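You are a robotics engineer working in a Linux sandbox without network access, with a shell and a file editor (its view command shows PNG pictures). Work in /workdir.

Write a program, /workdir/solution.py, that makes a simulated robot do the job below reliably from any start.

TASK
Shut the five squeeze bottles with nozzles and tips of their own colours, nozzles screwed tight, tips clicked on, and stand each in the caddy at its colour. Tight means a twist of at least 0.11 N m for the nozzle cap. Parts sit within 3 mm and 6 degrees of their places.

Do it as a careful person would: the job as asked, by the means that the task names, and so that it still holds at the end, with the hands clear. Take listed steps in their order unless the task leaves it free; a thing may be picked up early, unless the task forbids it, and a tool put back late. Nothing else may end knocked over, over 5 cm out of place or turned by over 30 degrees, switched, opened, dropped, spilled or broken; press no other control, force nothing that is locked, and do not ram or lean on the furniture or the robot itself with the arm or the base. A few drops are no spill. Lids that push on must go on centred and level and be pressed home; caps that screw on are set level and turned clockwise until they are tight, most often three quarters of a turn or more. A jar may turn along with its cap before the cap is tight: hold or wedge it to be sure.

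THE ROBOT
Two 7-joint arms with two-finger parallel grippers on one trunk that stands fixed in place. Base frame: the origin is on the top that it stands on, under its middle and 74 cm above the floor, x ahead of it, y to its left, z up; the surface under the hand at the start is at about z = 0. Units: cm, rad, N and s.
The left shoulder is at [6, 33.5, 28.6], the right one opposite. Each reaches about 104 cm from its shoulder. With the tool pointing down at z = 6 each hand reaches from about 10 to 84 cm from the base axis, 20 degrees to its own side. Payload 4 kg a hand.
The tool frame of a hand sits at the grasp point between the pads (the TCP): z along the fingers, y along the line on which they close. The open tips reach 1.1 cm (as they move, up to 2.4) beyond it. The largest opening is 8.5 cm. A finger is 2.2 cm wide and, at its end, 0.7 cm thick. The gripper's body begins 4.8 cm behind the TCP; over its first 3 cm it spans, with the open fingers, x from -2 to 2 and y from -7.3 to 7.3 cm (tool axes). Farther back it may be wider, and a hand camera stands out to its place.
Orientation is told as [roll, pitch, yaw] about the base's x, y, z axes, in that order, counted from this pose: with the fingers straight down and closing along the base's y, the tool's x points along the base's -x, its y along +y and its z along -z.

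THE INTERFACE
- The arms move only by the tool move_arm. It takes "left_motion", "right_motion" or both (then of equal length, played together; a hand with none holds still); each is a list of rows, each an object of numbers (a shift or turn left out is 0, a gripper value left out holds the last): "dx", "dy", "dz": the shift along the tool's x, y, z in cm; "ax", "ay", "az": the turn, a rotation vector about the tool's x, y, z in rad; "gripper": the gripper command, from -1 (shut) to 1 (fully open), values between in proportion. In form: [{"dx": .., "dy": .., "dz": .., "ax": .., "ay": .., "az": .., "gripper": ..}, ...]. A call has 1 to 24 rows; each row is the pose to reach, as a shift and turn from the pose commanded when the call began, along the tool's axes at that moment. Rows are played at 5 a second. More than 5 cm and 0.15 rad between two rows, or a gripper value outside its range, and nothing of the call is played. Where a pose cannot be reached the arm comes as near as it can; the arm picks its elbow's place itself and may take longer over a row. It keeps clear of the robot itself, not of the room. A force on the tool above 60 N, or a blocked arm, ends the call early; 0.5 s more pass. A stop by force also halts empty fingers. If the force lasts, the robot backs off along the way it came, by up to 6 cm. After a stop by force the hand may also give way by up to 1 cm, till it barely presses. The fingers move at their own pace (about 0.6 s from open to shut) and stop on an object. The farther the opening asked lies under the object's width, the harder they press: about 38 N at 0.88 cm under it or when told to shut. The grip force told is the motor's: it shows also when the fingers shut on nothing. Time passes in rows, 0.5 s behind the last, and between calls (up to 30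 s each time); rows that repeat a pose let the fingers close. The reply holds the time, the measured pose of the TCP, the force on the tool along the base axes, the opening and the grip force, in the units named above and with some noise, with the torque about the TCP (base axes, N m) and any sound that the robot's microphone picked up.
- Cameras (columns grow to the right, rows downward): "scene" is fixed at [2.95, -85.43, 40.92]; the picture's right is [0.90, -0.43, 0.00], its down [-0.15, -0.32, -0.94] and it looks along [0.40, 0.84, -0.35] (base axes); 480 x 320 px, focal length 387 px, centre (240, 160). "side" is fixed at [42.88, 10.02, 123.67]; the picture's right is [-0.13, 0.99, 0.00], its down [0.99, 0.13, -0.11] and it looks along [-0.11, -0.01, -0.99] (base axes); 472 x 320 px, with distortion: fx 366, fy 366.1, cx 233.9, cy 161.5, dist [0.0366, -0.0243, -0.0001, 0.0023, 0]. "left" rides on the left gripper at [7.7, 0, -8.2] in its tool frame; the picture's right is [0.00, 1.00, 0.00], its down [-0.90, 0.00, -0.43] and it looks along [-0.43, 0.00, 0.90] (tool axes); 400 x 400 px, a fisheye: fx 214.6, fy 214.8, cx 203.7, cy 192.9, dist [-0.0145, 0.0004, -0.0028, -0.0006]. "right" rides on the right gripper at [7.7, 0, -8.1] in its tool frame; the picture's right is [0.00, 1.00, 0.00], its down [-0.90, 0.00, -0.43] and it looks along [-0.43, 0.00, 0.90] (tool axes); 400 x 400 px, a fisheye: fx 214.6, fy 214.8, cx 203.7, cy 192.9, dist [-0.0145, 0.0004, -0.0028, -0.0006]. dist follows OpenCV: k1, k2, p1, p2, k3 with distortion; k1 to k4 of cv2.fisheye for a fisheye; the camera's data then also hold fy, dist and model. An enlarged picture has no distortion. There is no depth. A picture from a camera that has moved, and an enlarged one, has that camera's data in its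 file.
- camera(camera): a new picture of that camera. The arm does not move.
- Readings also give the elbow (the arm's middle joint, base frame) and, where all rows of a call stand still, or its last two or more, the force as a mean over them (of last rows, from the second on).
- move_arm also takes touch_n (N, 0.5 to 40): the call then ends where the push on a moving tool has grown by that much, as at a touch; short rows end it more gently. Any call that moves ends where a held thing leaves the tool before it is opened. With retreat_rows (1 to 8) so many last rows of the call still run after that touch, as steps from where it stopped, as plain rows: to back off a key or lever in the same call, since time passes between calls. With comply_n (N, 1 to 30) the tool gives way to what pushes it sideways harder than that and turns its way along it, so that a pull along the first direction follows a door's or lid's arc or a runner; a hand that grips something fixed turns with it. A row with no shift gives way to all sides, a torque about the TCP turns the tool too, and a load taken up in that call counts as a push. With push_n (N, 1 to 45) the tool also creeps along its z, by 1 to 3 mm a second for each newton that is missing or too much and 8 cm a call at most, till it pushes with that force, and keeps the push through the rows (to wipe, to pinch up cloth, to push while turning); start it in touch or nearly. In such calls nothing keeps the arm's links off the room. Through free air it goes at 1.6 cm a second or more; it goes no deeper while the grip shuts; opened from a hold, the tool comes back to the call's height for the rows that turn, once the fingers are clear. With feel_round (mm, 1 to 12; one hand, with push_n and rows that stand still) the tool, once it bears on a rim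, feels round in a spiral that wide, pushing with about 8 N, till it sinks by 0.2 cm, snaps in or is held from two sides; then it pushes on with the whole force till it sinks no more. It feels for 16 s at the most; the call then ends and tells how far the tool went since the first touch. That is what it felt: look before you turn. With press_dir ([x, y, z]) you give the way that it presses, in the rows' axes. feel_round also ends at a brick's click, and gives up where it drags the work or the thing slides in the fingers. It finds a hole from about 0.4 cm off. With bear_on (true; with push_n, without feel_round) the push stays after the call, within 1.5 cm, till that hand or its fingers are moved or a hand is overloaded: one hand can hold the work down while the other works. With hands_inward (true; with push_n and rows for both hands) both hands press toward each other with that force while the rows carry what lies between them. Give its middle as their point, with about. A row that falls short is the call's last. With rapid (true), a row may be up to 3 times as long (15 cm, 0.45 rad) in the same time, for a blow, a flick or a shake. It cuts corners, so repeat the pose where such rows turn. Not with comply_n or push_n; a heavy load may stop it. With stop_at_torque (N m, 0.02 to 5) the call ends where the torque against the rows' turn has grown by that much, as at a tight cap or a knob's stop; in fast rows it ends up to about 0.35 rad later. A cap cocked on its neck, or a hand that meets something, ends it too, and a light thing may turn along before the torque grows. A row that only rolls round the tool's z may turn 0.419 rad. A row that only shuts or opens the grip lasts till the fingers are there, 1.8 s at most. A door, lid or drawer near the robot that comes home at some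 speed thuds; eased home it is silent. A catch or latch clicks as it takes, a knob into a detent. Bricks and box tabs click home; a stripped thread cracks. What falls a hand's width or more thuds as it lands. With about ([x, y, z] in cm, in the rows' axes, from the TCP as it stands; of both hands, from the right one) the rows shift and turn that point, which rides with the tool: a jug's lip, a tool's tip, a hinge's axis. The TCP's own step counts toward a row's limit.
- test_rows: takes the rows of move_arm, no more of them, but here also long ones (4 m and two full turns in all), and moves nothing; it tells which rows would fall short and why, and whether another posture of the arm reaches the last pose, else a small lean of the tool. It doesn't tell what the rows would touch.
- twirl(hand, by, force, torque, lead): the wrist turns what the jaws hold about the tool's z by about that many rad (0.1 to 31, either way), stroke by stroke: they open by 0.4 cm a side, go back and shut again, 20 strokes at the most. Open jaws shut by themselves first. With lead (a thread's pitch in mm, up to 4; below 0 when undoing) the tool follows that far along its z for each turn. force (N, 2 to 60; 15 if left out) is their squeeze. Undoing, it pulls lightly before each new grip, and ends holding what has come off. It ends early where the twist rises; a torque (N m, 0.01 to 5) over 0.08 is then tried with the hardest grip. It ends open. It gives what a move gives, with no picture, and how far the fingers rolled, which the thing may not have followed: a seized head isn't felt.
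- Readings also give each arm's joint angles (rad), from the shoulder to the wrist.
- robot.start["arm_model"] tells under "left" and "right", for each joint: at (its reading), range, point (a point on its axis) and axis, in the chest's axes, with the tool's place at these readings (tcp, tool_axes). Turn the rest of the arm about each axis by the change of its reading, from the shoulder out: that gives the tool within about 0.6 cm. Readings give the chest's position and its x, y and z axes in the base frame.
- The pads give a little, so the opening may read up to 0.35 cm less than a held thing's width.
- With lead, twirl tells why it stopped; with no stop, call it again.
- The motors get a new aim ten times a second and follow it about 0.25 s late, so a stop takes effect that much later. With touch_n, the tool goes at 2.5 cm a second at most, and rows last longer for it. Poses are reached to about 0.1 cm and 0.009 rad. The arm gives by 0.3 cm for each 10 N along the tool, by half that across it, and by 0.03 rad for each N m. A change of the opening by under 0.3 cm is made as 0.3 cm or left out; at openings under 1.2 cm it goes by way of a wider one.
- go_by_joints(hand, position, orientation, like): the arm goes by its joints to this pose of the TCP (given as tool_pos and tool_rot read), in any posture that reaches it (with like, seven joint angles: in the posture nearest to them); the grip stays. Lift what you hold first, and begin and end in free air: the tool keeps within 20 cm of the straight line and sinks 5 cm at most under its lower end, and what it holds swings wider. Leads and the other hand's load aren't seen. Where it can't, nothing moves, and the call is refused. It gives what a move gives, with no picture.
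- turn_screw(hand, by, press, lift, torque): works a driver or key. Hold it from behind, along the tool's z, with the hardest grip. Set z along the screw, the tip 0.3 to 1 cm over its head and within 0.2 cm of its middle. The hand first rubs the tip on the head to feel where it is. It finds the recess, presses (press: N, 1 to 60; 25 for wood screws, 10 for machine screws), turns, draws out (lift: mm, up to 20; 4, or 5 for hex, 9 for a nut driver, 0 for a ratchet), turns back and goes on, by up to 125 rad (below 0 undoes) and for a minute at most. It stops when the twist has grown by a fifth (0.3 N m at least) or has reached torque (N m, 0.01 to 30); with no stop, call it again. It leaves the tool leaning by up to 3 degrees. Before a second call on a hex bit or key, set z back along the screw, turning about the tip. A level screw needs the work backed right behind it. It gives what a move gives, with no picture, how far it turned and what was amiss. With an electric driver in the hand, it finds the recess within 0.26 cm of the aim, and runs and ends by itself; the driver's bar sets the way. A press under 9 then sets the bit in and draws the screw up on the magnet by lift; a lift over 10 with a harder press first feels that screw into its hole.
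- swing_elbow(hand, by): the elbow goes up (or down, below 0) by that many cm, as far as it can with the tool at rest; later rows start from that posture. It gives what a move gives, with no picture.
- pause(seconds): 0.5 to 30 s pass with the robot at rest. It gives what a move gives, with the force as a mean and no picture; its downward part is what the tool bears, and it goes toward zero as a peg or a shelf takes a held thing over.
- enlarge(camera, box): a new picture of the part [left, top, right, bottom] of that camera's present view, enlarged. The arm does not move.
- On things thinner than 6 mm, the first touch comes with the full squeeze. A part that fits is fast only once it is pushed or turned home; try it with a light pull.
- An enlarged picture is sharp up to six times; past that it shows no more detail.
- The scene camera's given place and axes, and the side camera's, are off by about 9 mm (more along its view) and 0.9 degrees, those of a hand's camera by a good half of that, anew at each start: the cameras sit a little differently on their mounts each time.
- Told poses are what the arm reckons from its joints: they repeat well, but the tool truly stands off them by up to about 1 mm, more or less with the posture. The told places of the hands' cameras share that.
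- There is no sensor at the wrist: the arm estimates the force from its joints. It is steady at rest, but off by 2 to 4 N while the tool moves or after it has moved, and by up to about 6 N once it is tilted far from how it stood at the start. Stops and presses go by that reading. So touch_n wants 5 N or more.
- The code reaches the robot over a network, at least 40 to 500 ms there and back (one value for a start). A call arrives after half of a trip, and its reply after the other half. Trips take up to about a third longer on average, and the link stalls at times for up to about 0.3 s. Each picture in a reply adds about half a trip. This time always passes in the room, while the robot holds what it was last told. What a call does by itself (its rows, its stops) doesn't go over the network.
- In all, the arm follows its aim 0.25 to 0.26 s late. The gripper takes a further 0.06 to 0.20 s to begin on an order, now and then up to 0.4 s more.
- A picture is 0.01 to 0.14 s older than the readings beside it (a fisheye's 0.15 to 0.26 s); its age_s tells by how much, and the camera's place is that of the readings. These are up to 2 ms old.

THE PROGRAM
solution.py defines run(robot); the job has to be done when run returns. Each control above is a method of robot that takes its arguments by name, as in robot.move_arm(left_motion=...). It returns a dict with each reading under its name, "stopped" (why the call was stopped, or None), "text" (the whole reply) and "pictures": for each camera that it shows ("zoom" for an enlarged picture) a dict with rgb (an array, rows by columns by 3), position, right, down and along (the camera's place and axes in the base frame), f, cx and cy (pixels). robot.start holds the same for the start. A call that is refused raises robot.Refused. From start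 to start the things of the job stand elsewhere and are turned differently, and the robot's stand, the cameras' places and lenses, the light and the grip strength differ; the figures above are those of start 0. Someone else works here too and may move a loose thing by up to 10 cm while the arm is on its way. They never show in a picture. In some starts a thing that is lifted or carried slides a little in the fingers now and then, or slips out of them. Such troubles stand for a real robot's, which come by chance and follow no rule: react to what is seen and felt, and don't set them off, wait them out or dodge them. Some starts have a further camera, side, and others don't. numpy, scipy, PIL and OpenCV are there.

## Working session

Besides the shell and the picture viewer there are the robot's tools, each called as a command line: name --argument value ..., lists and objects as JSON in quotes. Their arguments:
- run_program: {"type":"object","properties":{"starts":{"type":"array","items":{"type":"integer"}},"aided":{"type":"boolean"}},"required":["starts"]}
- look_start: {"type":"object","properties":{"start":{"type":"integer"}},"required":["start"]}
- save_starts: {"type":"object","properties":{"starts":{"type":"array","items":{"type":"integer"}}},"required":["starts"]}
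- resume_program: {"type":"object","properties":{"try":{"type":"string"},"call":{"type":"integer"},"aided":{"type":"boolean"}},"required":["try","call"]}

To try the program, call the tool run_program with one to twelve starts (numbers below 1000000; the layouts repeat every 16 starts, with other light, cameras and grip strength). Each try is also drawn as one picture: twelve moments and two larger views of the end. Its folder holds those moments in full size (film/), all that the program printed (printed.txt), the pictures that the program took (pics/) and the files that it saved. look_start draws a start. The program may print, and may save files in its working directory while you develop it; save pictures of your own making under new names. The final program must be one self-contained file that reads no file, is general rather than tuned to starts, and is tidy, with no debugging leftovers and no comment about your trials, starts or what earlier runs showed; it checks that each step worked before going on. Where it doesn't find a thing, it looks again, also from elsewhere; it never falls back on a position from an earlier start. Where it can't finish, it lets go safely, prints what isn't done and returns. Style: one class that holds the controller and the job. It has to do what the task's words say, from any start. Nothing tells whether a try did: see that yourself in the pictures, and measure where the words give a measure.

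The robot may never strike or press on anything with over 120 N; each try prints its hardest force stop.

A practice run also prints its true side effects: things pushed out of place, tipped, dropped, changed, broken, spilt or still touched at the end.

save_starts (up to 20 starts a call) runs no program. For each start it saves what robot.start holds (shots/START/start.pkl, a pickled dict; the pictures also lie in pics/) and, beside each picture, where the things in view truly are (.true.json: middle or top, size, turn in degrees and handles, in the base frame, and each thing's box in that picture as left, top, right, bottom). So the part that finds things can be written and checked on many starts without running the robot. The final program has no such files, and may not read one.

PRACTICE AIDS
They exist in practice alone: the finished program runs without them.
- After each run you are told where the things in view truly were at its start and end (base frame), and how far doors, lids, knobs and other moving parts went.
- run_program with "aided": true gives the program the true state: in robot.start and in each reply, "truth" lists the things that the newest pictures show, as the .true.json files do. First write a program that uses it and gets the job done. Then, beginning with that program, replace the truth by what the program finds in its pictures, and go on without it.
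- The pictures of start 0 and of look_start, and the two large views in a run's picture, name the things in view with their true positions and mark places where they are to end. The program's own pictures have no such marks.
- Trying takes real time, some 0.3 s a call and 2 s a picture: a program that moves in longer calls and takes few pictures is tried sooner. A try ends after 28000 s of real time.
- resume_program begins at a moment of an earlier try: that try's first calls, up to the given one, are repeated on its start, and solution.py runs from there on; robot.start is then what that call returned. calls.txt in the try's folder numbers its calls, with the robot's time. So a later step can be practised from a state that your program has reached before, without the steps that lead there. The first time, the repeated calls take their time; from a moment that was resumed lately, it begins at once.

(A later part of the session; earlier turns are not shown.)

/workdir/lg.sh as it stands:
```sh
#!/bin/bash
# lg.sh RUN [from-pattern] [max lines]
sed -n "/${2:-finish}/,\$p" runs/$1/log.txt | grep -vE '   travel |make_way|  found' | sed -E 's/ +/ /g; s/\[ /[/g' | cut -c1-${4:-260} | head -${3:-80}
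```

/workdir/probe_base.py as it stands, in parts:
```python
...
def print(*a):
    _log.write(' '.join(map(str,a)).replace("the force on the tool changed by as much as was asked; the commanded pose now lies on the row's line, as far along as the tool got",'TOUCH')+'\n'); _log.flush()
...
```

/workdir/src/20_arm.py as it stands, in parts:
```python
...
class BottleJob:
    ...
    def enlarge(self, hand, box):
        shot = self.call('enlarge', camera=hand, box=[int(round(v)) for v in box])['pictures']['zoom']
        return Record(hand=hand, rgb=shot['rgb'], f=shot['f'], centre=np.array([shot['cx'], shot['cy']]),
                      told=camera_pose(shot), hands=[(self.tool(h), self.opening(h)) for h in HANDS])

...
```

run_program --starts '[0,1,3,4,5,7,9,11]' --aided true

```text
start 0: the program ran to its end; ended at 676 s after 408 calls; force stops 0; side effects: none; picture: runs/023_start0/film.png
truly, at the start (base frame, cm): bottle caddy middle [37.5, 9.9, 2.1], turned -85.0 degrees; squeeze bottle middle [40.8, 45.3, 6.4], turned 97.0 degrees; squeeze bottle middle [19.3, 63.0, 2.1], turned 59.0 degrees; squeeze bottle middle [40.6, 37.6, 6.4], turned 74.0 degrees; squeeze bottle middle [18.9, 24.1, 5.5], turned 79.0 degrees; squeeze bottle middle [29.8, 40.0, 6.4], turned -105.0 degrees; nozzle cap middle [45.6, -21.9, 2.3], turned 100.0 degrees; tip cap middle [42.0, -6.7, 0.6], turned 109.0 degrees; nozzle cap middle [35.1, -41.2, 1.4], turned -33.0 degrees; tip cap middle [46.5, 0.3, 0.7], turned -171.0 degrees; nozzle cap middle [39.8, -15.9, 2.3], turned 134.0 degrees; tip cap middle [25.8, -41.2, 0.7], turned -6.0 degrees; nozzle cap middle [43.5, -38.1, 1.4], turned -82.0 degrees; tip cap middle [56.4, -15.7, 0.7], turned -36.0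 degrees; nozzle cap middle [27.9, 4.2, 1.4], turned -110.0 degrees; tip cap middle [56.0, -24.0, 0.7], turned 5.0 degrees
truly, at the end (base frame, cm): bottle caddy middle [37.5, 9.9, 2.1], turned -85.0 degrees; squeeze bottle middle [40.8, 45.3, 6.4], turned 97.0 degrees; squeeze bottle middle [19.3, 63.0, 2.1], turned 59.0 degrees; squeeze bottle middle [40.6, 37.6, 6.4], turned 74.0 degrees; squeeze bottle middle [39.0, 4.4, 6.5], turned 32.0 degrees; squeeze bottle middle [29.8, 40.0, 6.4], turned -105.0 degrees; nozzle cap middle [45.6, -21.9, 2.3], turned 100.0 degrees; tip cap middle [42.0, -6.7, 0.6], turned 109.0 degrees; nozzle cap middle [35.1, -41.2, 1.4], turned -33.0 degrees; tip cap middle [46.5, 0.3, 0.7], turned -171.0 degrees; nozzle cap middle [39.8, -15.9, 2.3], turned 134.0 degrees; tip cap middle [25.8, -41.2, 0.7], turned -6.0 degrees; nozzle cap middle [39.0, 4.4, 12.7], turned -22.0 degrees; tip cap middle [39.0, 4.4, 14.4], turned -31.0 degrees; nozzle cap middle [22.0, 7.0, 1.4], turned 71.0 degrees; tip cap middle [56.0, -24.0, 0.7], turned 5.0 degrees
teal: the teal bottle slipped out of the right hand
teal: the left arm finds no way
clock 675 calls 408 cpu 47

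start 1: the program ran to its end; ended at 534 s after 306 calls; force stops 0; side effects: none; picture: runs/023_start1/film.png
truly, at the start (base frame, cm): bottle caddy middle [37.1, 7.6, 2.1], turned -95.0 degrees; squeeze bottle middle [40.5, 43.6, 6.4], turned -69.0 degrees; squeeze bottle middle [28.0, 61.5, 2.1], turned 4.0 degrees; squeeze bottle middle [39.3, 35.9, 6.4], turned 101.0 degrees; squeeze bottle middle [26.5, 29.2, 6.4], turned -160.0 degrees; squeeze bottle middle [16.0, 33.3, 5.5], turned -29.0 degrees; nozzle cap middle [33.6, -28.8, 2.3], turned -119.0 degrees; tip cap middle [52.2, -21.9, 0.7], turned -20.0 degrees; nozzle cap middle [51.4, -30.8, 1.4], turned 67.0 degrees; tip cap middle [23.2, -38.7, 0.7], turned -86.0 degrees; nozzle cap middle [41.3, -23.4, 2.3], turned -1.0 degrees; tip cap middle [43.7, -39.2, 0.7], turned -61.0 degrees; nozzle cap middle [20.7, 15.9, 1.4], turned -133.0 degrees; tip cap middle [19.8, -1.0, 0.7], turned 4.0 degrees; nozzle cap middle [29.2, -30.2, 2.3], turned -24.0 degrees; tip cap middle [21.5, -11.8, 0.6], turned -170.0 degrees
truly, at the end (base frame, cm): bottle caddy middle [37.1, 7.6, 2.1], turned -95.0 degrees; squeeze bottle middle [40.5, 43.6, 6.4], turned -69.0 degrees; squeeze bottle middle [28.0, 61.5, 2.1], turned 4.0 degrees; squeeze bottle middle [39.3, 35.9, 6.4], turned 101.0 degrees; squeeze bottle middle [37.7, 1.9, 6.5], turned -107.0 degrees; squeeze bottle middle [16.0, 33.3, 5.5], turned -29.0 degrees; nozzle cap middle [33.6, -28.8, 2.3], turned -119.0 degrees; tip cap middle [52.2, -21.9, 0.7], turned -20.0 degrees; nozzle cap middle [51.4, -30.8, 1.4], turned 67.0 degrees; tip cap middle [23.2, -38.7, 0.7], turned -86.0 degrees; nozzle cap middle [41.3, -23.4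, 2.3], turned -1.0 degrees; tip cap middle [43.7, -39.2, 0.7], turned -61.0 degrees; nozzle cap middle [37.7, 1.9, 12.7], turned 8.0 degrees; tip cap middle [37.7, 1.9, 14.4], turned 13.0 degrees; nozzle cap middle [29.2, -30.2, 2.3], turned -24.0 degrees; tip cap middle [21.5, -11.8, 0.6], turned -170.0 degrees
clock 534 calls 306 cpu 39

start 3: the program ran to its end; ended at 614 s after 402 calls; force stops 0; side effects: none; picture: runs/023_start3/film.png
truly, at the start (base frame, cm): bottle caddy middle [33.4, 18.7, 2.1], turned -87.0 degrees; squeeze bottle middle [33.1, 53.8, 6.4], turned -76.0 degrees; squeeze bottle middle [27.9, 70.8, 2.1], turned -5.0 degrees; squeeze bottle middle [27.5, 47.2, 6.4], turned 18.0 degrees; squeeze bottle middle [22.4, 38.8, 6.4], turned 52.0 degrees; squeeze bottle middle [21.2, 49.5, 6.4], turned 173.0 degrees; nozzle cap middle [27.4, -19.5, 2.3], turned 173.0 degrees; tip cap middle [56.8, -10.9, 0.7], turned 29.0 degrees; nozzle cap middle [29.2, -32.2, 1.4], turned 56.0 degrees; tip cap middle [44.4, 0.1, 1.0], turned 24.0 degrees; nozzle cap middle [30.7, -8.7, 2.3], turned -13.0 degrees; tip cap middle [23.8, -9.8, 1.6], turned 70.0 degrees; nozzle cap middle [47.3, -17.3, 1.4], turned -14.0 degrees; tip cap middle [27.0, 3.0, 0.6], turned 90.0 degrees; nozzle cap middle [16.1, -7.0, 1.4], turned 68.0 degrees; tip cap middle [25.2, 5.0, 0.7], turned -162.0 degrees
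truly, at the end (base frame, cm): bottle caddy middle [33.4, 18.7, 2.1], turned -87.0 degrees; squeeze bottle middle [33.1, 53.8, 6.4], turned -76.0 degrees; squeeze bottle middle [27.9, 70.8, 2.1], turned -5.0 degrees; squeeze bottle middle [27.5, 47.2, 6.4], turned 18.0 degrees; squeeze bottle middle [36.9, -5.1, 6.4], turned 83.0 degrees; squeeze bottle middle [21.2, 49.5, 6.4], turned 173.0 degrees; nozzle cap middle [27.4, -19.8, 2.3], turned -97.0 degrees; tip cap middle [56.8, -10.9, 0.7], turned 29.0 degrees; nozzle cap middle [29.2, -32.2, 1.4], turned 56.0 degrees; tip cap middle [44.4, 0.1, 1.0], turned 24.0 degrees; nozzle cap middle [30.6, -9.0, 2.3], turned -102.0 degrees; tip cap middle [23.5, -9.7, 1.5], turned 161.0 degrees; nozzle cap middle [36.9, -5.1, 12.6], turned -44.0 degrees; tip cap middle [36.9, -5.1, 14.4], turned 166.0 degrees; nozzle cap middle [16.1, -7.0, 1.4], turned 68.0 degrees; tip cap middle [25.2, 5.0, 0.7], turned -162.0 degrees
teal: the left arm finds no way
teal: no sure grasp on the teal bottle was found
EXC RuntimeError('too many setbacks')
clock 614 calls 402 cpu 51

start 4: the program ran to its end; ended at 589 s after 303 calls; force stops 0; side effects: none; picture: runs/023_start4/film.png
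truly, at the start (base frame, cm): bottle caddy middle [30.7, 3.8, 2.1], turned 179.0 degrees; squeeze bottle middle [39.3, 35.3, 6.4], turned 29.0 degrees; squeeze bottle middle [26.8, 43.2, 6.4], turned 14.0 degrees; squeeze bottle middle [30.7, 28.5, 6.4], turned 81.0 degrees; squeeze bottle middle [21.4, 13.2, 3.5], turned 124.0 degrees; squeeze bottle middle [18.4, 42.6, 2.1], turned 83.0 degrees; nozzle cap middle [45.1, -30.0, 2.3], turned 162.0 degrees; tip cap middle [42.7, -49.4, 0.7], turned -104.0 degrees; nozzle cap middle [28.5, -17.0, 1.4], turned 0.0 degrees; tip cap middle [12.7, -16.8, 0.7], turned 100.0 degrees; nozzle cap middle [33.7, -32.1, 2.3], turned 64.0 degrees; tip cap middle [35.5, -40.2, 1.6], turned 158.0 degrees; nozzle cap middle [18.9, -6.9, 1.4], turned 26.0 degrees; tip cap middle [13.5, -42.7, 0.7], turned 70.0 degrees; nozzle cap middle [52.0, -31.5, 1.4], turned 90.0 degrees; tip cap middle [50.9, -39.9, 0.6], turned 21.0 degrees
truly, at the end (base frame, cm): bottle caddy middle [30.7, 3.8, 2.1], turned 179.0 degrees; squeeze bottle middle [39.3, 35.3, 6.4], turned 29.0 degrees; squeeze bottle middle [26.8, 43.2, 6.4], turned 14.0 degrees; squeeze bottle middle [30.6, 2.8, 6.5], turned -142.0 degrees; squeeze bottle middle [21.4, 13.2, 3.5], turned 124.0 degrees; squeeze bottle middle [18.4, 42.6, 2.1], turned 83.0 degrees; nozzle cap middle [45.2, -29.7, 2.3], turned 75.0 degrees; tip cap middle [42.7, -49.4, 0.7], turned -104.0 degrees; nozzle cap middle [28.5, -17.0, 1.4], turned 0.0 degrees; tip cap middle [12.7, -16.8, 0.7], turned 100.0 degrees; nozzle cap middle [30.6, 2.8, 12.7], turned 34.0 degrees; tip cap middle [30.6, 2.8, 14.4], turned 63.0 degrees; nozzle cap middle [18.9, -6.9, 1.4], turned 26.0 degrees; tip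 cap middle [13.5, -42.7, 0.7], turned 70.0 degrees; nozzle cap middle [52.0, -31.5, 1.4], turned 90.0 degrees; tip cap middle [50.9, -39.9, 0.6], turned 21.0 degrees
clock 588 calls 303 cpu 38

start 5: the program ran to its end; ended at 413 s after 269 calls; force stops 0; side effects: sq teal is still touched; sq teal nozzle is still touched; picture: runs/023_start5/film.png
truly, at the start (base frame, cm): bottle caddy middle [26.6, -5.1, 2.1], turned 5.0 degrees; squeeze bottle middle [33.2, 30.2, 6.4], turned -76.0 degrees; squeeze bottle middle [18.7, 34.3, 6.4], turned 112.0 degrees; squeeze bottle middle [31.9, 22.7, 6.4], turned -101.0 degrees; squeeze bottle middle [30.6, 7.1, 5.5], turned -56.0 degrees; squeeze bottle middle [22.8, 27.0, 6.4], turned -111.0 degrees; nozzle cap middle [28.6, -15.9, 1.4], turned -153.0 degrees; tip cap middle [14.2, -14.2, 0.7], turned 72.0 degrees; nozzle cap middle [41.6, -39.5, 2.3], turned -22.0 degrees; tip cap middle [41.3, -34.0, 1.6], turned 18.0 degrees; nozzle cap middle [28.1, -40.3, 2.3], turned 104.0 degrees; tip cap middle [18.7, -43.9, 1.6], turned 90.0 degrees; nozzle cap middle [36.2, -30.8, 2.3], turned -36.0 degrees; tip cap middle [19.6, -33.7, 1.6], turned 96.0 degrees; nozzle cap middle [38.8, -52.6, 1.4], turned -160.0 degrees; tip cap middle [26.6, -45.5, 1.6], turned -23.0 degrees
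truly, at the end (base frame, cm): bottle caddy middle [26.6, -5.1, 2.1], turned 5.0 degrees; squeeze bottle middle [33.2, 30.2, 6.4], turned -76.0 degrees; squeeze bottle middle [18.7, 34.3, 6.4], turned 112.0 degrees; squeeze bottle middle [31.9, 22.7, 6.4], turned -101.0 degrees; squeeze bottle middle [33.9, 35.7, 30.2], turned -33.0 degrees; squeeze bottle middle [22.8, 27.0, 6.4], turned -111.0 degrees; nozzle cap middle [28.6, -15.9, 1.4], turned -153.0 degrees; tip cap middle [14.2, -14.2, 0.7], turned 72.0 degrees; nozzle cap middle [41.5, -39.8, 2.3], turned -109.0 degrees; tip cap middle [41.2, -33.7, 1.5], turned 107.0 degrees; nozzle cap middle [27.7, -40.3, 2.3], turned -173.0 degrees; tip cap middle [18.4, -43.9, 1.5], turned 178.0 degrees; nozzle cap middle [35.8, 40.2, 32.8], turned 147.0 degrees; tip cap middle [19.3, -33.7, 1.5], turned -176.0 degrees; nozzle cap middle [38.8, -52.6, 1.4], turned -160.0 degrees; tip cap middle [26.5, -45.8, 1.5], turned -112.0 degrees
teal: the teal nozzle is not on the bottle
teal: the teal nozzle was not found
EXC RuntimeError('too many setbacks')
clock 412 calls 269 cpu 34

start 7: the program ran to its end; ended at 121 s after 102 calls; force stops 0; side effects: none; picture: runs/023_start7/film.png
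truly, at the start (base frame, cm): bottle caddy middle [38.3, -1.8, 2.1], turned 109.0 degrees; squeeze bottle middle [38.7, 36.0, 6.4], turned -72.0 degrees; squeeze bottle middle [14.0, 39.7, 2.1], turned 86.0 degrees; squeeze bottle middle [38.4, 27.4, 6.4], turned -87.0 degrees; squeeze bottle middle [14.3, 2.7, 5.5], turned -23.0 degrees; squeeze bottle middle [28.6, 32.0, 6.4], turned -107.0 degrees; nozzle cap middle [26.2, -48.6, 1.4], turned 102.0 degrees; tip cap middle [41.6, -28.6, 1.5], turned 153.0 degrees; nozzle cap middle [49.7, -41.4, 1.4], turned -73.0 degrees; tip cap middle [37.9, -44.3, 1.5], turned 128.0 degrees; nozzle cap middle [34.3, -32.0, 2.3], turned 108.0 degrees; tip cap middle [50.6, -26.1, 0.6], turned 25.0 degrees; nozzle cap middle [33.6, -40.2, 2.3], turned 159.0 degrees; tip cap middle [17.2, -38.4, 0.7], turned -72.0 degrees; nozzle cap middle [20.8, -43.4, 1.4], turned -120.0 degrees; tip cap middle [30.6, -30.8, 1.5], turned 15.0 degrees
truly, at the end (base frame, cm): bottle caddy middle [38.3, -1.8, 2.1], turned 109.0 degrees; squeeze bottle middle [38.7, 36.0, 6.4], turned -72.0 degrees; squeeze bottle middle [14.0, 39.7, 2.1], turned 86.0 degrees; squeeze bottle middle [38.4, 27.4, 6.4], turned -87.0 degrees; squeeze bottle middle [14.3, 2.7, 5.5], turned -23.0 degrees; squeeze bottle middle [28.6, 32.0, 6.4], turned -107.0 degrees; nozzle cap middle [26.2, -48.6, 1.4], turned 102.0 degrees; tip cap middle [41.6, -28.6, 1.5], turned 153.0 degrees; nozzle cap middle [49.7, -41.4, 1.4], turned -73.0 degrees; tip cap middle [37.9, -44.3, 1.5], turned 128.0 degrees; nozzle cap middle [34.3, -32.0, 2.3], turned 108.0 degrees; tip cap middle [50.6, -26.1, 0.6], turned 25.0 degrees; nozzle cap middle [33.6, -40.2, 2.3], turned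 159.0 degrees; tip cap middle [17.2, -38.4, 0.7], turned -72.0 degrees; nozzle cap middle [20.8, -43.4, 1.4], turned -120.0 degrees; tip cap middle [30.6, -30.8, 1.5], turned 15.0 degrees
teal: the right arm finds no way
teal: the right arm finds no way
EXC RuntimeError('too many setbacks')
clock 121 calls 102 cpu 25

start 9: the program ran to its end; ended at 518 s after 307 calls; force stops 0; side effects: none; picture: runs/023_start9/film.png
truly, at the start (base frame, cm): bottle caddy middle [30.8, 14.0, 2.1], turned -90.0 degrees; squeeze bottle middle [33.1, 49.4, 6.4], turned -144.0 degrees; squeeze bottle middle [3.3, 42.5, 5.5], turned 46.0 degrees; squeeze bottle middle [32.1, 42.9, 6.4], turned 178.0 degrees; squeeze bottle middle [21.5, 24.2, 5.5], turned 12.0 degrees; squeeze bottle middle [24.8, 45.0, 6.4], turned -105.0 degrees; nozzle cap middle [42.3, 1.4, 1.4], turned -7.0 degrees; tip cap middle [38.0, -1.7, 0.6], turned 45.0 degrees; nozzle cap middle [40.8, -24.6, 2.3], turned -123.0 degrees; tip cap middle [37.8, -11.3, 1.6], turned 174.0 degrees; nozzle cap middle [27.4, -17.7, 2.3], turned 72.0 degrees; nozzle cap middle [35.9, -26.4, 2.3], turned 29.0 degrees; tip cap middle [38.8, -36.2, 0.7], turned -34.0 degrees; nozzle cap middle [16.0, 1.2, 1.4], turned -48.0 degrees; tip cap middle [38.6, 7.8, 0.7], turned 167.0 degrees; paint caddy leaflet middle [55.6, 16.5, 13.3], turned -90.0 degrees
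truly, at the end (base frame, cm): bottle caddy middle [30.8, 14.0, 2.1], turned -90.0 degrees; squeeze bottle middle [33.1, 49.4, 6.4], turned -144.0 degrees; squeeze bottle middle [3.3, 42.5, 5.5], turned 46.0 degrees; squeeze bottle middle [32.1, 42.9, 6.4], turned 178.0 degrees; squeeze bottle middle [31.7, 8.3, 6.5], turned -4.0 degrees; squeeze bottle middle [24.8, 45.0, 6.4], turned -105.0 degrees; nozzle cap middle [42.3, 1.4, 1.4], turned -7.0 degrees; tip cap middle [38.0, -1.7, 0.6], turned 45.0 degrees; nozzle cap middle [40.4, -24.6, 2.3], turned 178.0 degrees; tip cap middle [37.6, -11.1, 1.5], turned 126.0 degrees; nozzle cap middle [27.2, -17.4, 2.3], turned 121.0 degrees; nozzle cap middle [31.7, 8.3, 12.7], turned -58.0 degrees; tip cap middle [31.7, 8.3, 14.4], turned -58.0 degrees; nozzle cap middle [16.0, 1.2, 1.4], turned -48.0 degrees; tip cap middle [38.6, 7.8, 0.7], turned 167.0 degrees; paint caddy leaflet middle [55.6, 16.5, 13.3], turned -90.0 degrees
teal: the left arm finds no way
clock 518 calls 307 cpu 38

start 11: the program ran to its end; ended at 518 s after 330 calls; force stops 0; side effects: none; picture: runs/023_start11/film.png
truly, at the start (base frame, cm): bottle caddy middle [32.8, 11.4, 2.1], turned -31.0 degrees; squeeze bottle middle [33.8, 43.0, 6.4], turned -52.0 degrees; squeeze bottle middle [28.5, 61.6, 2.1], turned 1.0 degrees; squeeze bottle middle [39.8, 35.7, 6.4], turned -85.0 degrees; squeeze bottle middle [17.3, 33.0, 2.1], turned -88.0 degrees; squeeze bottle middle [15.2, 41.1, 2.1], turned 92.0 degrees; nozzle cap middle [32.4, -40.8, 1.4], turned -102.0 degrees; tip cap middle [35.1, -2.1, 0.7], turned 174.0 degrees; nozzle cap middle [42.6, -13.0, 2.3], turned -5.0 degrees; tip cap middle [16.9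, -10.6, 0.7], turned -42.0 degrees; nozzle cap middle [33.8, -17.3, 2.3], turned 0.0 degrees; tip cap middle [13.6, -1.4, 0.7], turned -77.0 degrees; nozzle cap middle [47.4, -24.6, 2.3], turned 91.0 degrees; tip cap middle [56.8, -37.4, 0.7], turned -39.0 degrees; nozzle cap middle [21.2, -4.5, 1.4], turned -154.0 degrees; tip cap middle [46.5, -4.2, 0.7], turned -128.0 degrees
truly, at the end (base frame, cm): bottle caddy middle [32.8, 11.4, 2.1], turned -31.0 degrees; squeeze bottle middle [33.8, 43.0, 6.4], turned -52.0 degrees; squeeze bottle middle [28.5, 61.6, 2.1], turned 1.0 degrees; squeeze bottle middle [33.3, 12.2, 6.5], turned 27.0 degrees; squeeze bottle middle [17.3, 33.0, 2.1], turned -88.0 degrees; squeeze bottle middle [15.2, 41.1, 2.1], turned 92.0 degrees; nozzle cap middle [32.4, -40.8, 1.4], turned -102.0 degrees; tip cap middle [35.1, -2.1, 0.7], turned 174.0 degrees; nozzle cap middle [42.6, -13.3, 2.3], turned -94.0 degrees; tip cap middle [16.9, -10.6, 0.7], turned -42.0 degrees; nozzle cap middle [33.3, 12.2, 12.7], turned 7.0 degrees; tip cap middle [33.3, 12.2, 14.4], turned 23.0 degrees; nozzle cap middle [47.0, -24.6, 2.3], turned 179.0 degrees; tip cap middle [56.8, -37.4, 0.7], turned -39.0 degrees; nozzle cap middle [21.2, -4.5, 1.4], turned -154.0 degrees; tip cap middle [46.5, -4.2, 0.7], turned -128.0 degrees
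orange: the orange nozzle is not on the bottle
clock 518 calls 330 cpu 42
```

```bash
cd /workdir; grep -h -B7 -A9 -m1 '!!' runs/023_start0/log.txt | sed -E 's/ +/ /g; s/\[ /[/g' | cut -c1-210; echo; grep -h -B6 -A6 'no way' runs/023_start0/log.txt | sed -E 's/ +/ /g; s/\[ /[/g' | cut -c1-210 | head -30; echo ---7;  sed -n '/finish/,$p' runs/023_start7/log.txt | sed -E 's/ +/ /g; s/\[ /[/g' | cut -c1-210 | head -20
```

```text
160s #107 examine -> b:teal [18.9 24.14 0. ] [0. 0. 1.] err [-0. 0.04 0. ] tilt 0
164s #110 examine -> b:teal [18.92 24.12 0. ] [0. 0. 1.] err [0.02 0.02 0. ] tilt 0
164s #110 choose_grasp -> {hand=right pose=<[18.95 24.12 8.81] x[-0.97 0.26 0. ] z[0. 0. -1.]> width=4.10 cost=0.07 opening=5.70}
167s #111 feel -> 0.05
170s #112 close_on -> True
 fit v17 share 0.87 b moved [0.06 0.03 0.05] 0.6deg
174s #116 travel right, [<[30.9 -9.94 28.89] x[-0.87 0.5 -0.01] z[0.01 -0.01 -1. ]>, <[30.9 
#117 !! the teal bottle slipped out of the right hand
!! SETBACK the teal bottle slipped out of the right hand
177s #117 recover the teal bottle slipped out of the right hand
177s #117 search [bottle, teal]
178s #118 travel left, [<[12.75 20.64 30.57] x[-0.86 -0.5 0.1 ] z[-0.08 -0.05 -1. ]>]
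178s #118 make_way right, array
178s #118 travel right, [<[34. -36. 36.] x[-0.59 0.81 0. ] z[0. -0. -1.]>]
192s #128 travel left, [<[19.23 16.89 30.57] x[-0. -1. 0.1] z[-0. -0.1 -1. ]>]
200s #136 travel left, [<[25.71 20.64 30.57] x[0.86 -0.5 0.1 ] z[0.08 -0.05 -1. ]>]
 found b:teal [19.07 24.38 0. ] [0. 0. 1.] 

428s #244 choose_grasp -> None
428s #244 rearrange [tip, teal]
428s #244 choose_grasp -> {hand=right pose=<[56.12 -16.13 2.79] x[-0.54 -0.68 -0.5 ] z[0.31 0.39 -0.87]> width=1.90 cost=2.88 opening=3.50}
428s #244 travel right, [<[52.38 -20.82 13.18] x[-0.54 -0.68 -0.5 ] z[0.31 0.39 -0.87]>, <[5
428s #244 make_way left, array
428s #244 travel left, [<[34. 36. 30.] x[-0. -0. 1.] z[-0.42 -0.91 -0. ]>]
!! SETBACK the left arm finds no way
428s #244 recover the left arm finds no way
433s #246 mount [tip, 12.55], teal
433s #246 choose_grasp -> None
433s #246 rearrange [tip, teal]
433s #246 choose_grasp -> {hand=right pose=<[56.12 -16.13 2.79] x[-0.54 -0.68 -0.5 ] z[0.31 0.39 -0.87]> width=1.90 cost=2.88 opening=3.50}
433s #246 travel right, [<[52.38 -20.82 13.18] x[-0.54 -0.68 -0.5 ] z[0.31 0.39 -0.87]>, <[5
433s #246 make_way left, array
---7
121s #102 finish teal
121s #102 hold_up teal
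121s #102 choose_grasp -> {hand=right pose=<[14.36 2.5 8.81] x[0.5 0.87 0. ] z[0. 0. -1.]> width=4.10 cost=0.70 opening=5.70}
121s #102 travel right, [<[14.36 2.5 20.81] x[0.5 0.87 0. ] z[0. 0. -1.]>, <[14.36 2.5 13
!! SETBACK the right arm finds no way
121s #102 recover the right arm finds no way
121s #102 hold_up teal
121s #102 choose_grasp -> {hand=right pose=<[14.36 2.5 8.81] x[0.5 0.87 0. ] z[0. 0. -1.]> width=4.10 cost=0.70 opening=5.70}
121s #102 travel right, [<[14.36 2.5 20.81] x[0.5 0.87 0. ] z[0. 0. -1.]>, <[14.36 2.5 13
!! SETBACK the right arm finds no way
121s #102 recover the right arm finds no way
121s #102 hold_up teal
121s #102 choose_grasp -> {hand=right pose=<[14.36 2.5 8.81] x[0.5 0.87 0. ] z[0. 0. -1.]> width=4.10 cost=0.70 opening=5.70}
121s #102 travel right, [<[14.36 2.5 20.81] x[0.5 0.87 0. ] z[0. 0. -1.]>, <[14.36 2.5 13
!! SETBACK the right arm finds no way
Traceback (most recent call last):
 File "solution.py", line 1959, in advance
 try: _advance(self, colour)
 ~~~~~~~~^^^^^^^^^^^^^^
 File "solution.py", line 1795, in advance
```

```bash
cd /workdir && for s in 5 11; do grep -h -B14 -A3 -m1 '!!' runs/023_start$s/log.txt | sed -E 's/ +/ /g; s/\[ /[/g' | cut -c1-230; echo; done
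```

```text
254s #173 screw_on 
254s #173 travel right, [<[30.64 -9.91 43.52] x[0.94 -0.34 0.02] z[0.02 -0. -1. ]>, <[30.75
 fit v32 share 0.80 b moved [-0. 0.01 -0.2 ] 0.8deg
262s #181 fit_to_both -> [b:teal [31.09 -9.92 19.96] [-0.01 -0. 1. ] [10.25] err [0.04 0.06 -0.04] tilt 0]
 fit v32 share 0.83 b moved [-0.01 0.01 0.04] 0.1deg n moved [-0.03 0.01 -0.08] 0.3deg
262s #181 fit_to_both -> [b:teal [31.09 -9.92 20. ] [-0.01 -0. 1. ] err [0.03 0.07 0. ] tilt 0, n:teal [30.95 -9.94 30.13] [-0. -0. 1.] err [-0.05 0.06 -0.17] tilt 0]
266s #184 feel -> 0.06
269s #185 close_on -> True
274s #187 ** move_arm 8 None None [31.0, -9.95, 31.73] [-0.7, -0.4, 9.5] [0.0, 0.13, 0.01]
291s #188 ** twirl None the grip shut on nothing 0.0 [31.56, -11.09, 31.73] [-1.6, 0.3, -0.1] [-0.13, 0.18, -0.01]
 fit v34 share 0.57 b moved [0.03 -0.04 -0.21] 13.4deg
296s #194 fit_to_both -> [b:teal [30.72 -10.95 19.91] [0.08 0.21 0.97] [10.25] err [0.04 0.03 0.16] tilt 12]
 fit v34 share 0.57 b moved [-0.01 -0.08 -0.12] 0.2deg n moved [-0.01 0.11 -0.01] 0.0deg
296s #194 fit_to_both -> [b:teal [30.71 -11.04 19.8 ] [0.08 0.22 0.97] err [0.04 -0.05 0.05] tilt 12, n:teal [31.5 -8.65 29.88] [0.08 0.21 0.97] err [-1.45 -2.93 4.13] tilt 45]
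!! SETBACK the teal nozzle is not on the bottle
296s #194 recover the teal nozzle is not on the bottle
296s #194 mount [nozzle, 10.25], teal
296s #194 search [nozzle, teal]

 fit v32 share 0.69 b moved [0. -0.01 0.1 ] 0.4deg n moved [-0.04 0.01 -0.07] 0.1deg
245s #181 fit_to_both -> [b:orange [31.02 -10.03 20.14] [-0.01 -0. 1. ] err [0.07 -0.13 0.24] tilt 0, n:orange [30.86 -10.01 30.22] [-0.02 0. 1. ] err [0.02 -0.01 0.02] tilt 0]
247s #182 feel -> 0.06
251s #183 close_on -> True
256s #185 ** move_arm 8 None None [30.85, -10.04, 32.29] [2.1, 0.5, 6.9] [-0.1, 0.79, -0.15]
320s #186 ** twirl None the twist at the wrist rose to the torque asked for 10.996 [30.82, -9.93, 31.99] [1.7, 0.2, 2.9] [0.03, 0.21, -0.17]
 fit v34 share 0.54 b moved [0.04 0.02 -0.21] 2.3deg
324s #192 fit_to_both -> [b:orange [30.93 -10.16 19.91] [0.02 0.03 1. ] [10.25] err [0.15 -0.02 0. ] tilt 0]
 fit v34 share 0.68 b moved [0.01 0.01 0.24] 0.4deg n moved [-0.15 -0.09 -0.39] 1.2deg
324s #192 fit_to_both -> [b:orange [30.97 -10.12 20.14] [0.02 0.02 1. ] err [0.16 -0.01 0.24] tilt 0, n:orange [31.03 -9.98 29.76] [0. 0.01 1. ] err [0.14 0.05 0.16] tilt 0]
 fit v36 share 0.65 b moved [-0. -0.01 -0.04] 1.6deg
328s #196 fit_to_both -> [b:orange [31.08 -10.08 20.1 ] [-0.01 0.01 1. ] [9.65] err [0.14 -0.03 0.2 ] tilt 0]
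 fit v36 share 0.68 b moved [0.01 0.01 0.05] 0.4deg n moved [-0.06 -0.05 -0.1 ] 0.5deg
328s #196 fit_to_both -> [b:orange [31.06 -10.09 20.15] [-0. 0.01 1. ] err [0.15 -0.02 0.25] tilt 0, n:orange [30.94 -10.03 29.65] [-0.01 0. 1. ] err [0.02 -0.02 0.05] tilt 0]
!! SETBACK the orange nozzle is not on the bottle
328s #196 recover the orange nozzle is not on the bottle
332s #198 mount [tip, 12.55], orange
332s #198 choose_grasp -> None
```

```bash
cd /workdir && export OMP_NUM_THREADS=1 OPENBLAS_NUM_THREADS=1 && cat sv.py; python sv.py 023_start5 29 30 31 32 33 34; ./lg.sh 023_start5 'mount' 22 220 | tail -14; grep -E '^ *(18[4-9]|190)\b' runs/023_start5/calls.txt | cut -c1-300
```

```text
from dev import *
# usage: sv.py run n n n ... : shows views with the model of held things / nearby things
run=sys.argv[1]; j=job_of(run); ims=[]; size=400 if len(sys.argv)>6 else 520
for n in sys.argv[2:]:
    v=view(run,int(n)); j.lens_error=v.lens
    th=[t for t in v.held.values() if t]+[t for t in v.things.values() if np.abs(j.project(v,middle(t)[None])[0]-len(v.rgb)/2).max()<len(v.rgb)*.35]
    im=overlay(j,v,th,size); cv2.putText(im,f'{n} {v.hand}',(3,14),0,.5,(255,0,0),1); ims.append(im)
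save('v/a.png',mosaic(ims,4 if size==400 else min(3,len(ims))))
 fit v28 share 0.83 b moved [-0.02 -0.02 0.05] 0.7deg n moved [-0.03 0.05 0.01] 0.5deg
242s #165 fit_to_both -> [b:teal [31.17 -9.95 20.16] [-0.02 0.01 1. ] err [-0.03 -0.02 0.16] tilt 0, n:teal [30.89 -9.8 32.56] [-0.01 0.02 1. ] err [-0.03 0.04 0.06] tilt 1]
 fit v30 share 0.81 b moved [-0.01 -0.01 -0.01] 0.3deg n moved [-0.02 -0. -0.01] 0.2deg
246s #170 fit_to_both -> [b:teal [31.18 -9.93 20.16] [-0.02 0. 1. ] err [-0.04 -0.02 0.15] tilt 0, n:teal [30.98 -9.85 31.69] [-0.02 0.01 1. ] err [-0.05 0.07 -0.01] tilt 1]
246s #170 feel -> 0.07
254s #173 screw_on 
 fit v32 share 0.80 b moved [-0. 0.01 -0.2 ] 0.8deg
262s #181 fit_to_both -> [b:teal [31.09 -9.92 19.96] [-0.01 -0. 1. ] [10.25] err [0.04 0.06 -0.04] tilt 0]
 fit v32 share 0.83 b moved [-0.01 0.01 0.04] 0.1deg n moved [-0.03 0.01 -0.08] 0.3deg
262s #181 fit_to_both -> [b:teal [31.09 -9.92 20. ] [-0.01 -0. 1. ] err [0.03 0.07 0. ] tilt 0, n:teal [30.95 -9.94 30.13] [-0. -0. 1.] err [-0.05 0.06 -0.17] tilt 0]
266s #184 feel -> 0.06
269s #185 close_on -> True
274s #187 ** move_arm 8 None None [31.0, -9.95, 31.73] [-0.7, -0.4, 9.5] [0.0, 0.13, 0.01]
291s #188 ** twirl None the grip shut on nothing 0.0 [31.56, -11.09, 31.73] [-1.6, 0.3, -0.1] [-0.13, 0.18, -0.01]
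184 265.9 s move_arm
185 269.2 s move_arm
186 270.7 s move_arm
187 274.0 s move_arm
188 291.0 s twirl
189 292.4 s move_arm
190 293.7 s move_arm
```

View /workdir/v/a.png

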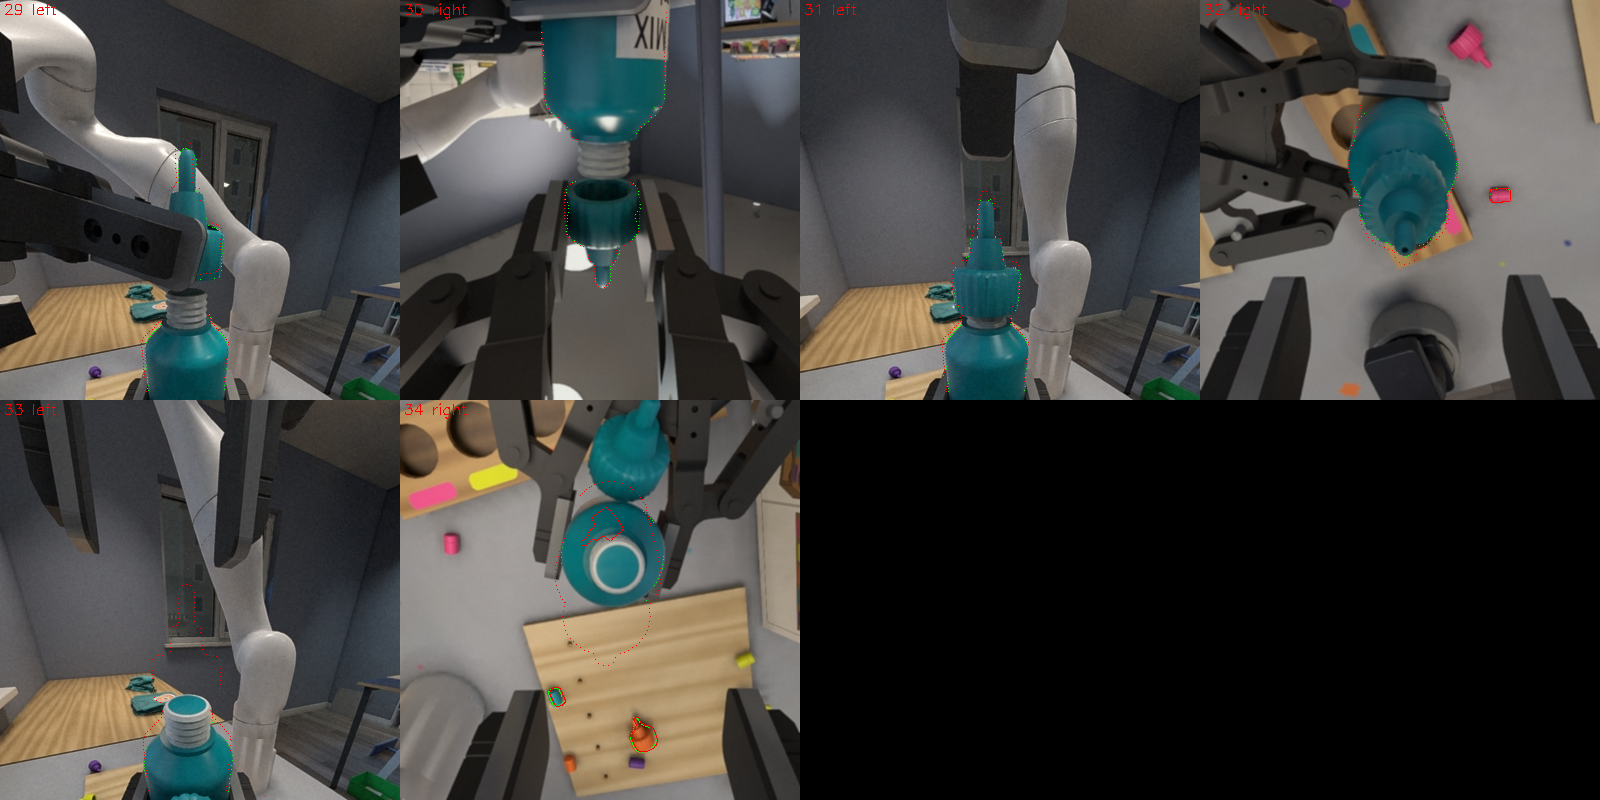

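```bash
cd /workdir && cat > solution.py <<'E'
import numpy as np
def run(robot):
    print(robot.start['text'][:900])
    r = robot.twirl(hand='right', by=16, lead=3, torque=.22)
    print(r['text'][:1500])
E
```

```text
(no output)
```

resume_program --try "023_start5" --call 187

```text
start 5: the program ran to its end; ended at 291 s after 1 calls; force stops 0; side effects: sq teal is still touched; sq teal nozzle is still touched; picture: runs/024_start5/film.png
truly, at the start (base frame, cm): bottle caddy middle [26.6, -5.1, 2.1], turned 5.0 degrees; squeeze bottle middle [33.2, 30.2, 6.4], turned -76.0 degrees; squeeze bottle middle [18.7, 34.3, 6.4], turned 112.0 degrees; squeeze bottle middle [31.9, 22.7, 6.4], turned -101.0 degrees; squeeze bottle middle [30.6, 7.1, 5.5], turned -56.0 degrees; squeeze bottle middle [22.8, 27.0, 6.4], turned -111.0 degrees; nozzle cap middle [28.6, -15.9, 1.4], turned -153.0 degrees; tip cap middle [14.2, -14.2, 0.7], turned 72.0 degrees; nozzle cap middle [41.6, -39.5, 2.3], turned -22.0 degrees; tip cap middle [41.3, -34.0, 1.6], turned 18.0 degrees; nozzle cap middle [28.1, -40.3, 2.3], turned 104.0 degrees; tip cap middle [18.7, -43.9, 1.6], turned 90.0 degrees; nozzle cap middle [36.2, -30.8, 2.3], turned -36.0 degrees; tip cap middle [19.6, -33.7, 1.6], turned 96.0 degrees; nozzle cap middle [38.8, -52.6, 1.4], turned -160.0 degrees; tip cap middle [26.6, -45.5, 1.6], turned -23.0 degrees
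truly, at the end (base frame, cm): bottle caddy middle [26.6, -5.1, 2.1], turned 5.0 degrees; squeeze bottle middle [33.2, 30.2, 6.4], turned -76.0 degrees; squeeze bottle middle [18.7, 34.3, 6.4], turned 112.0 degrees; squeeze bottle middle [31.9, 22.7, 6.4], turned -101.0 degrees; squeeze bottle middle [31.1, -9.8, 25.1], turned -33.0 degrees; squeeze bottle middle [22.8, 27.0, 6.4], turned -111.0 degrees; nozzle cap middle [28.6, -15.9, 1.4], turned -153.0 degrees; tip cap middle [14.2, -14.2, 0.7], turned 72.0 degrees; nozzle cap middle [41.5, -39.8, 2.3], turned -109.0 degrees; tip cap middle [41.2, -33.7, 1.5], turned 107.0 degrees; nozzle cap middle [27.7, -40.3, 2.3], turned -173.0 degrees; tip cap middle [18.4, -43.9, 1.5], turned 178.0 degrees; nozzle cap middle [33.1, -5.3, 27.7], turned 146.0 degrees; tip cap middle [19.3, -33.7, 1.5], turned -176.0 degrees; nozzle cap middle [38.8, -52.6, 1.4], turned -160.0 degrees; tip cap middle [26.5, -45.8, 1.5], turned -112.0 degrees
clock: 274.0
left_tool_pos: [31.26, -9.48, 24.73]
left_tool_rot: [-0.491, 1.571, 0.641]
left_force: [-1.8, -2.8, -7.7]
left_moment: [0.4, -0.27, 0.01]
left_gripper_width: 4.04
left_grasp_force: 25.3
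left_joint angles: [-0.183, 1.127, -0.836, 1.962, -1.154, 0.922, 2.705]
left_elbow: [42.99, 40.6, 47.1]
right_tool_pos: [30.99, -9.95, 31.72]
right_tool_rot: [-0.009, -0.005, 1.379]
right_force: [-0.7, -0.4, 9.5]
right_moment: [0.0, 0.13, 0.01]
right_gripper_width: 2.8
right_grasp_force: 29.4
right_joint angles: [-0.072, 0.159, -0.939, 1.723, 0.138, 1.318, -2.656]
right_elbow: [12.12, -34.21, 70.21]
right joints allow a turn about the tool's z of: [0.349, -6.283]
chest position: [0.0, 0.01, 28.58]
chest axes: [[1.0, 0.0, 0.0], [0.0, 1.0, 0.0], [0.0, 0.0, 1.0]]
clock: 291.0
left_tool_pos: [31.28, -9.45, 24.84]
left_tool_rot: [2.286, 1.571, -2.866]
left_force: [-0.2, -2.3, -0.3]
left_mean force: [0.18, -1.57, -0.9]
left_moment: [0.21, -0.18, -0.07]
left_gripper_width: 4.0
left_grasp_force: 24.8
left_joint angles: [-0.185, 1.127, -0.838, 1.962, -1.155, 0.925, 2.702]
left_elbow: [43.01, 40.7, 47.1]
right_tool_pos: [31.55, -11.08, 31.74]
right_tool_rot: [0.03, -0.005, -1.764]
right_force: [-1.6, 0.3, -0.1]
right_mean force: [-1.55, -0.22, 0.52]
right_moment: [-0.13, 0.18, -0.01]
right_gripper_width: 0.0
right_grasp_force: 24.4
right_joint angles: [-0.384, 0.442, -1.576, 1.731, 0.478, 1.429, 0.112]
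right_elbow: [21.71, -40.6, 66.89]
chest position: [0.0, 0.01, 28.58]
chest axes: [[1.0, 0.0, 0.0], [0.0, 1.0, 0.0], [0.0, 0.0, 1.0]]
fingers rolled: 0.0
strokes: 0
stopped: the grip shut on nothing
```

```bash
cd /workdir && ls runs/024_start5 runs/024_start5/film; python - <<'E'
import cv2,glob,numpy as np
F=sorted(glob.glob('runs/024_start5/film/*.png')); print([cv2.imread(f).shape for f in F][:3])
E
```

```text
runs/024_start5:
calls.txt
film
film.png
printed.txt
solution.py

runs/024_start5/film:
00_0s.png
01_25s.png
02_37s.png
03_69s.png
04_82s.png
05_101s.png
06_123s.png
07_171s.png
08_191s.png
09_233s.png
10_260s.png
11_291s.png
[(400, 640, 3), (400, 640, 3), (400, 640, 3)]
```

View /workdir/runs/024_start5/film.png

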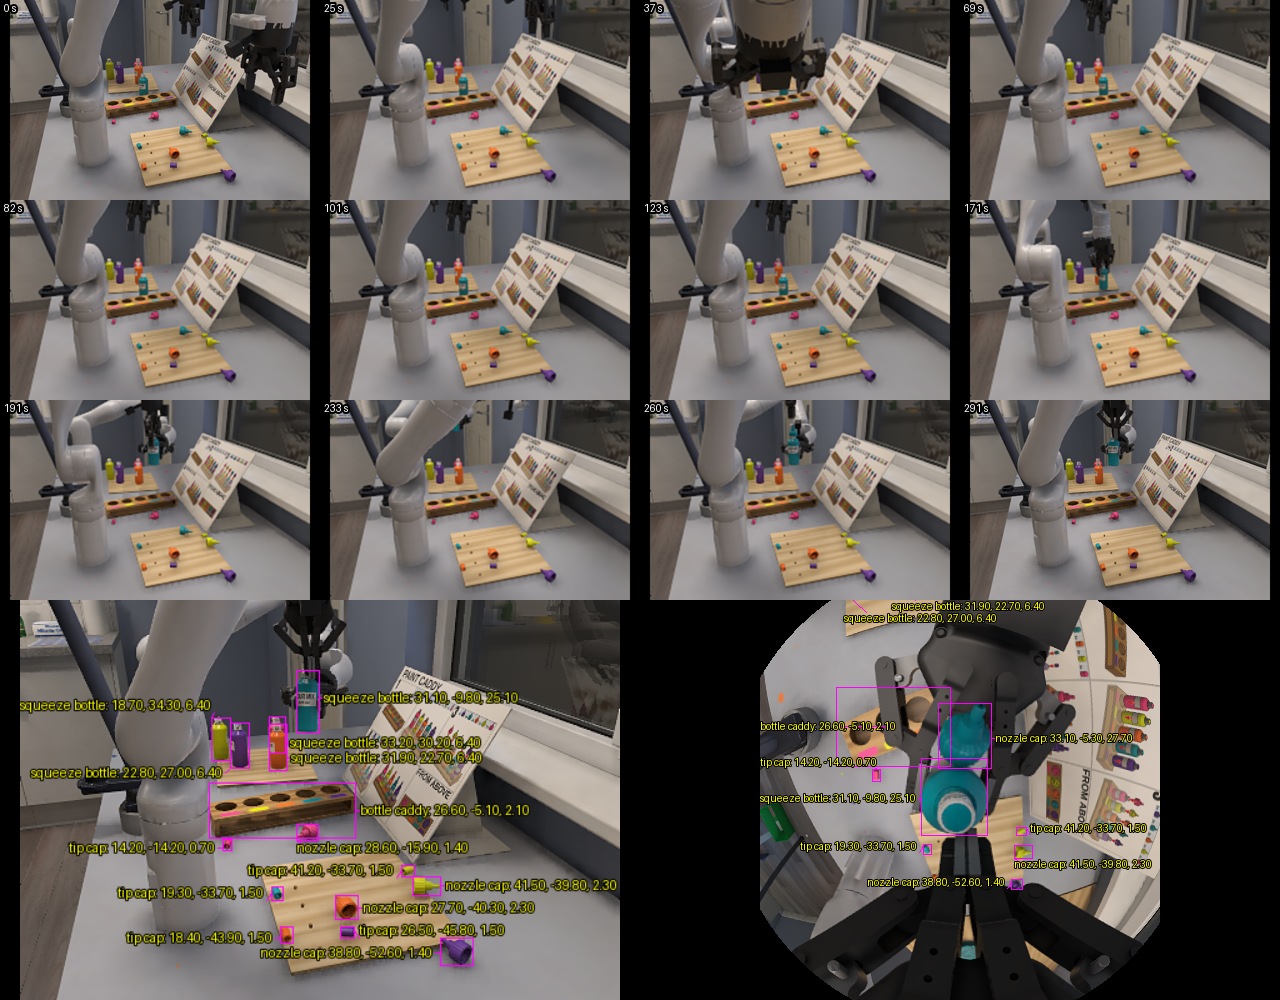

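```bash
cd /workdir && cat > solution.py <<'E'
import numpy as np
def show(tag, r):
    print(tag, r['clock'], r['right_tool_pos'], r['right_tool_rot'], r['right_joint angles'], r['right_force'], r['right_gripper_width'], r['stopped'],
          [(u['centre'], u['tilt']) for u in r.get('truth', []) if np.linalg.norm(np.subtract(u['centre'], [31, -10, 29])) < 9])
def run(robot):
    show('e', robot.enlarge(camera='left', box=[100, 0, 300, 200]) | {k: v for k, v in robot.start.items() if k != 'truth'})
    r = robot.move_arm(right_motion=[{'gripper': 2 * 3.6 / 8.5 - 1}] * 2); show('open', r)
    for k in range(4):
        r = robot.move_arm(right_motion=[{'az': -.39 * (i + 1)} for i in range(2)]); show('back', r)
        t = robot.enlarge(camera='left', box=[100, 0, 300, 200]); print([(u['centre'], u['tilt']) for u in t.get('truth', []) if np.linalg.norm(np.subtract(u['centre'], [31, -10, 29])) < 9])
    r = robot.twirl(hand='right', by=1, lead=3, torque=.22); show('twirl', r)
    r = robot.twirl(hand='right', by=3, lead=3, torque=.22); show('twirl', r)
    t = robot.enlarge(camera='left', box=[100, 0, 300, 200]); print([(u['centre'], u['tilt']) for u in t.get('truth', []) if np.linalg.norm(np.subtract(u['centre'], [31, -10, 29])) < 9])
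E
```

```text
(no output)
```

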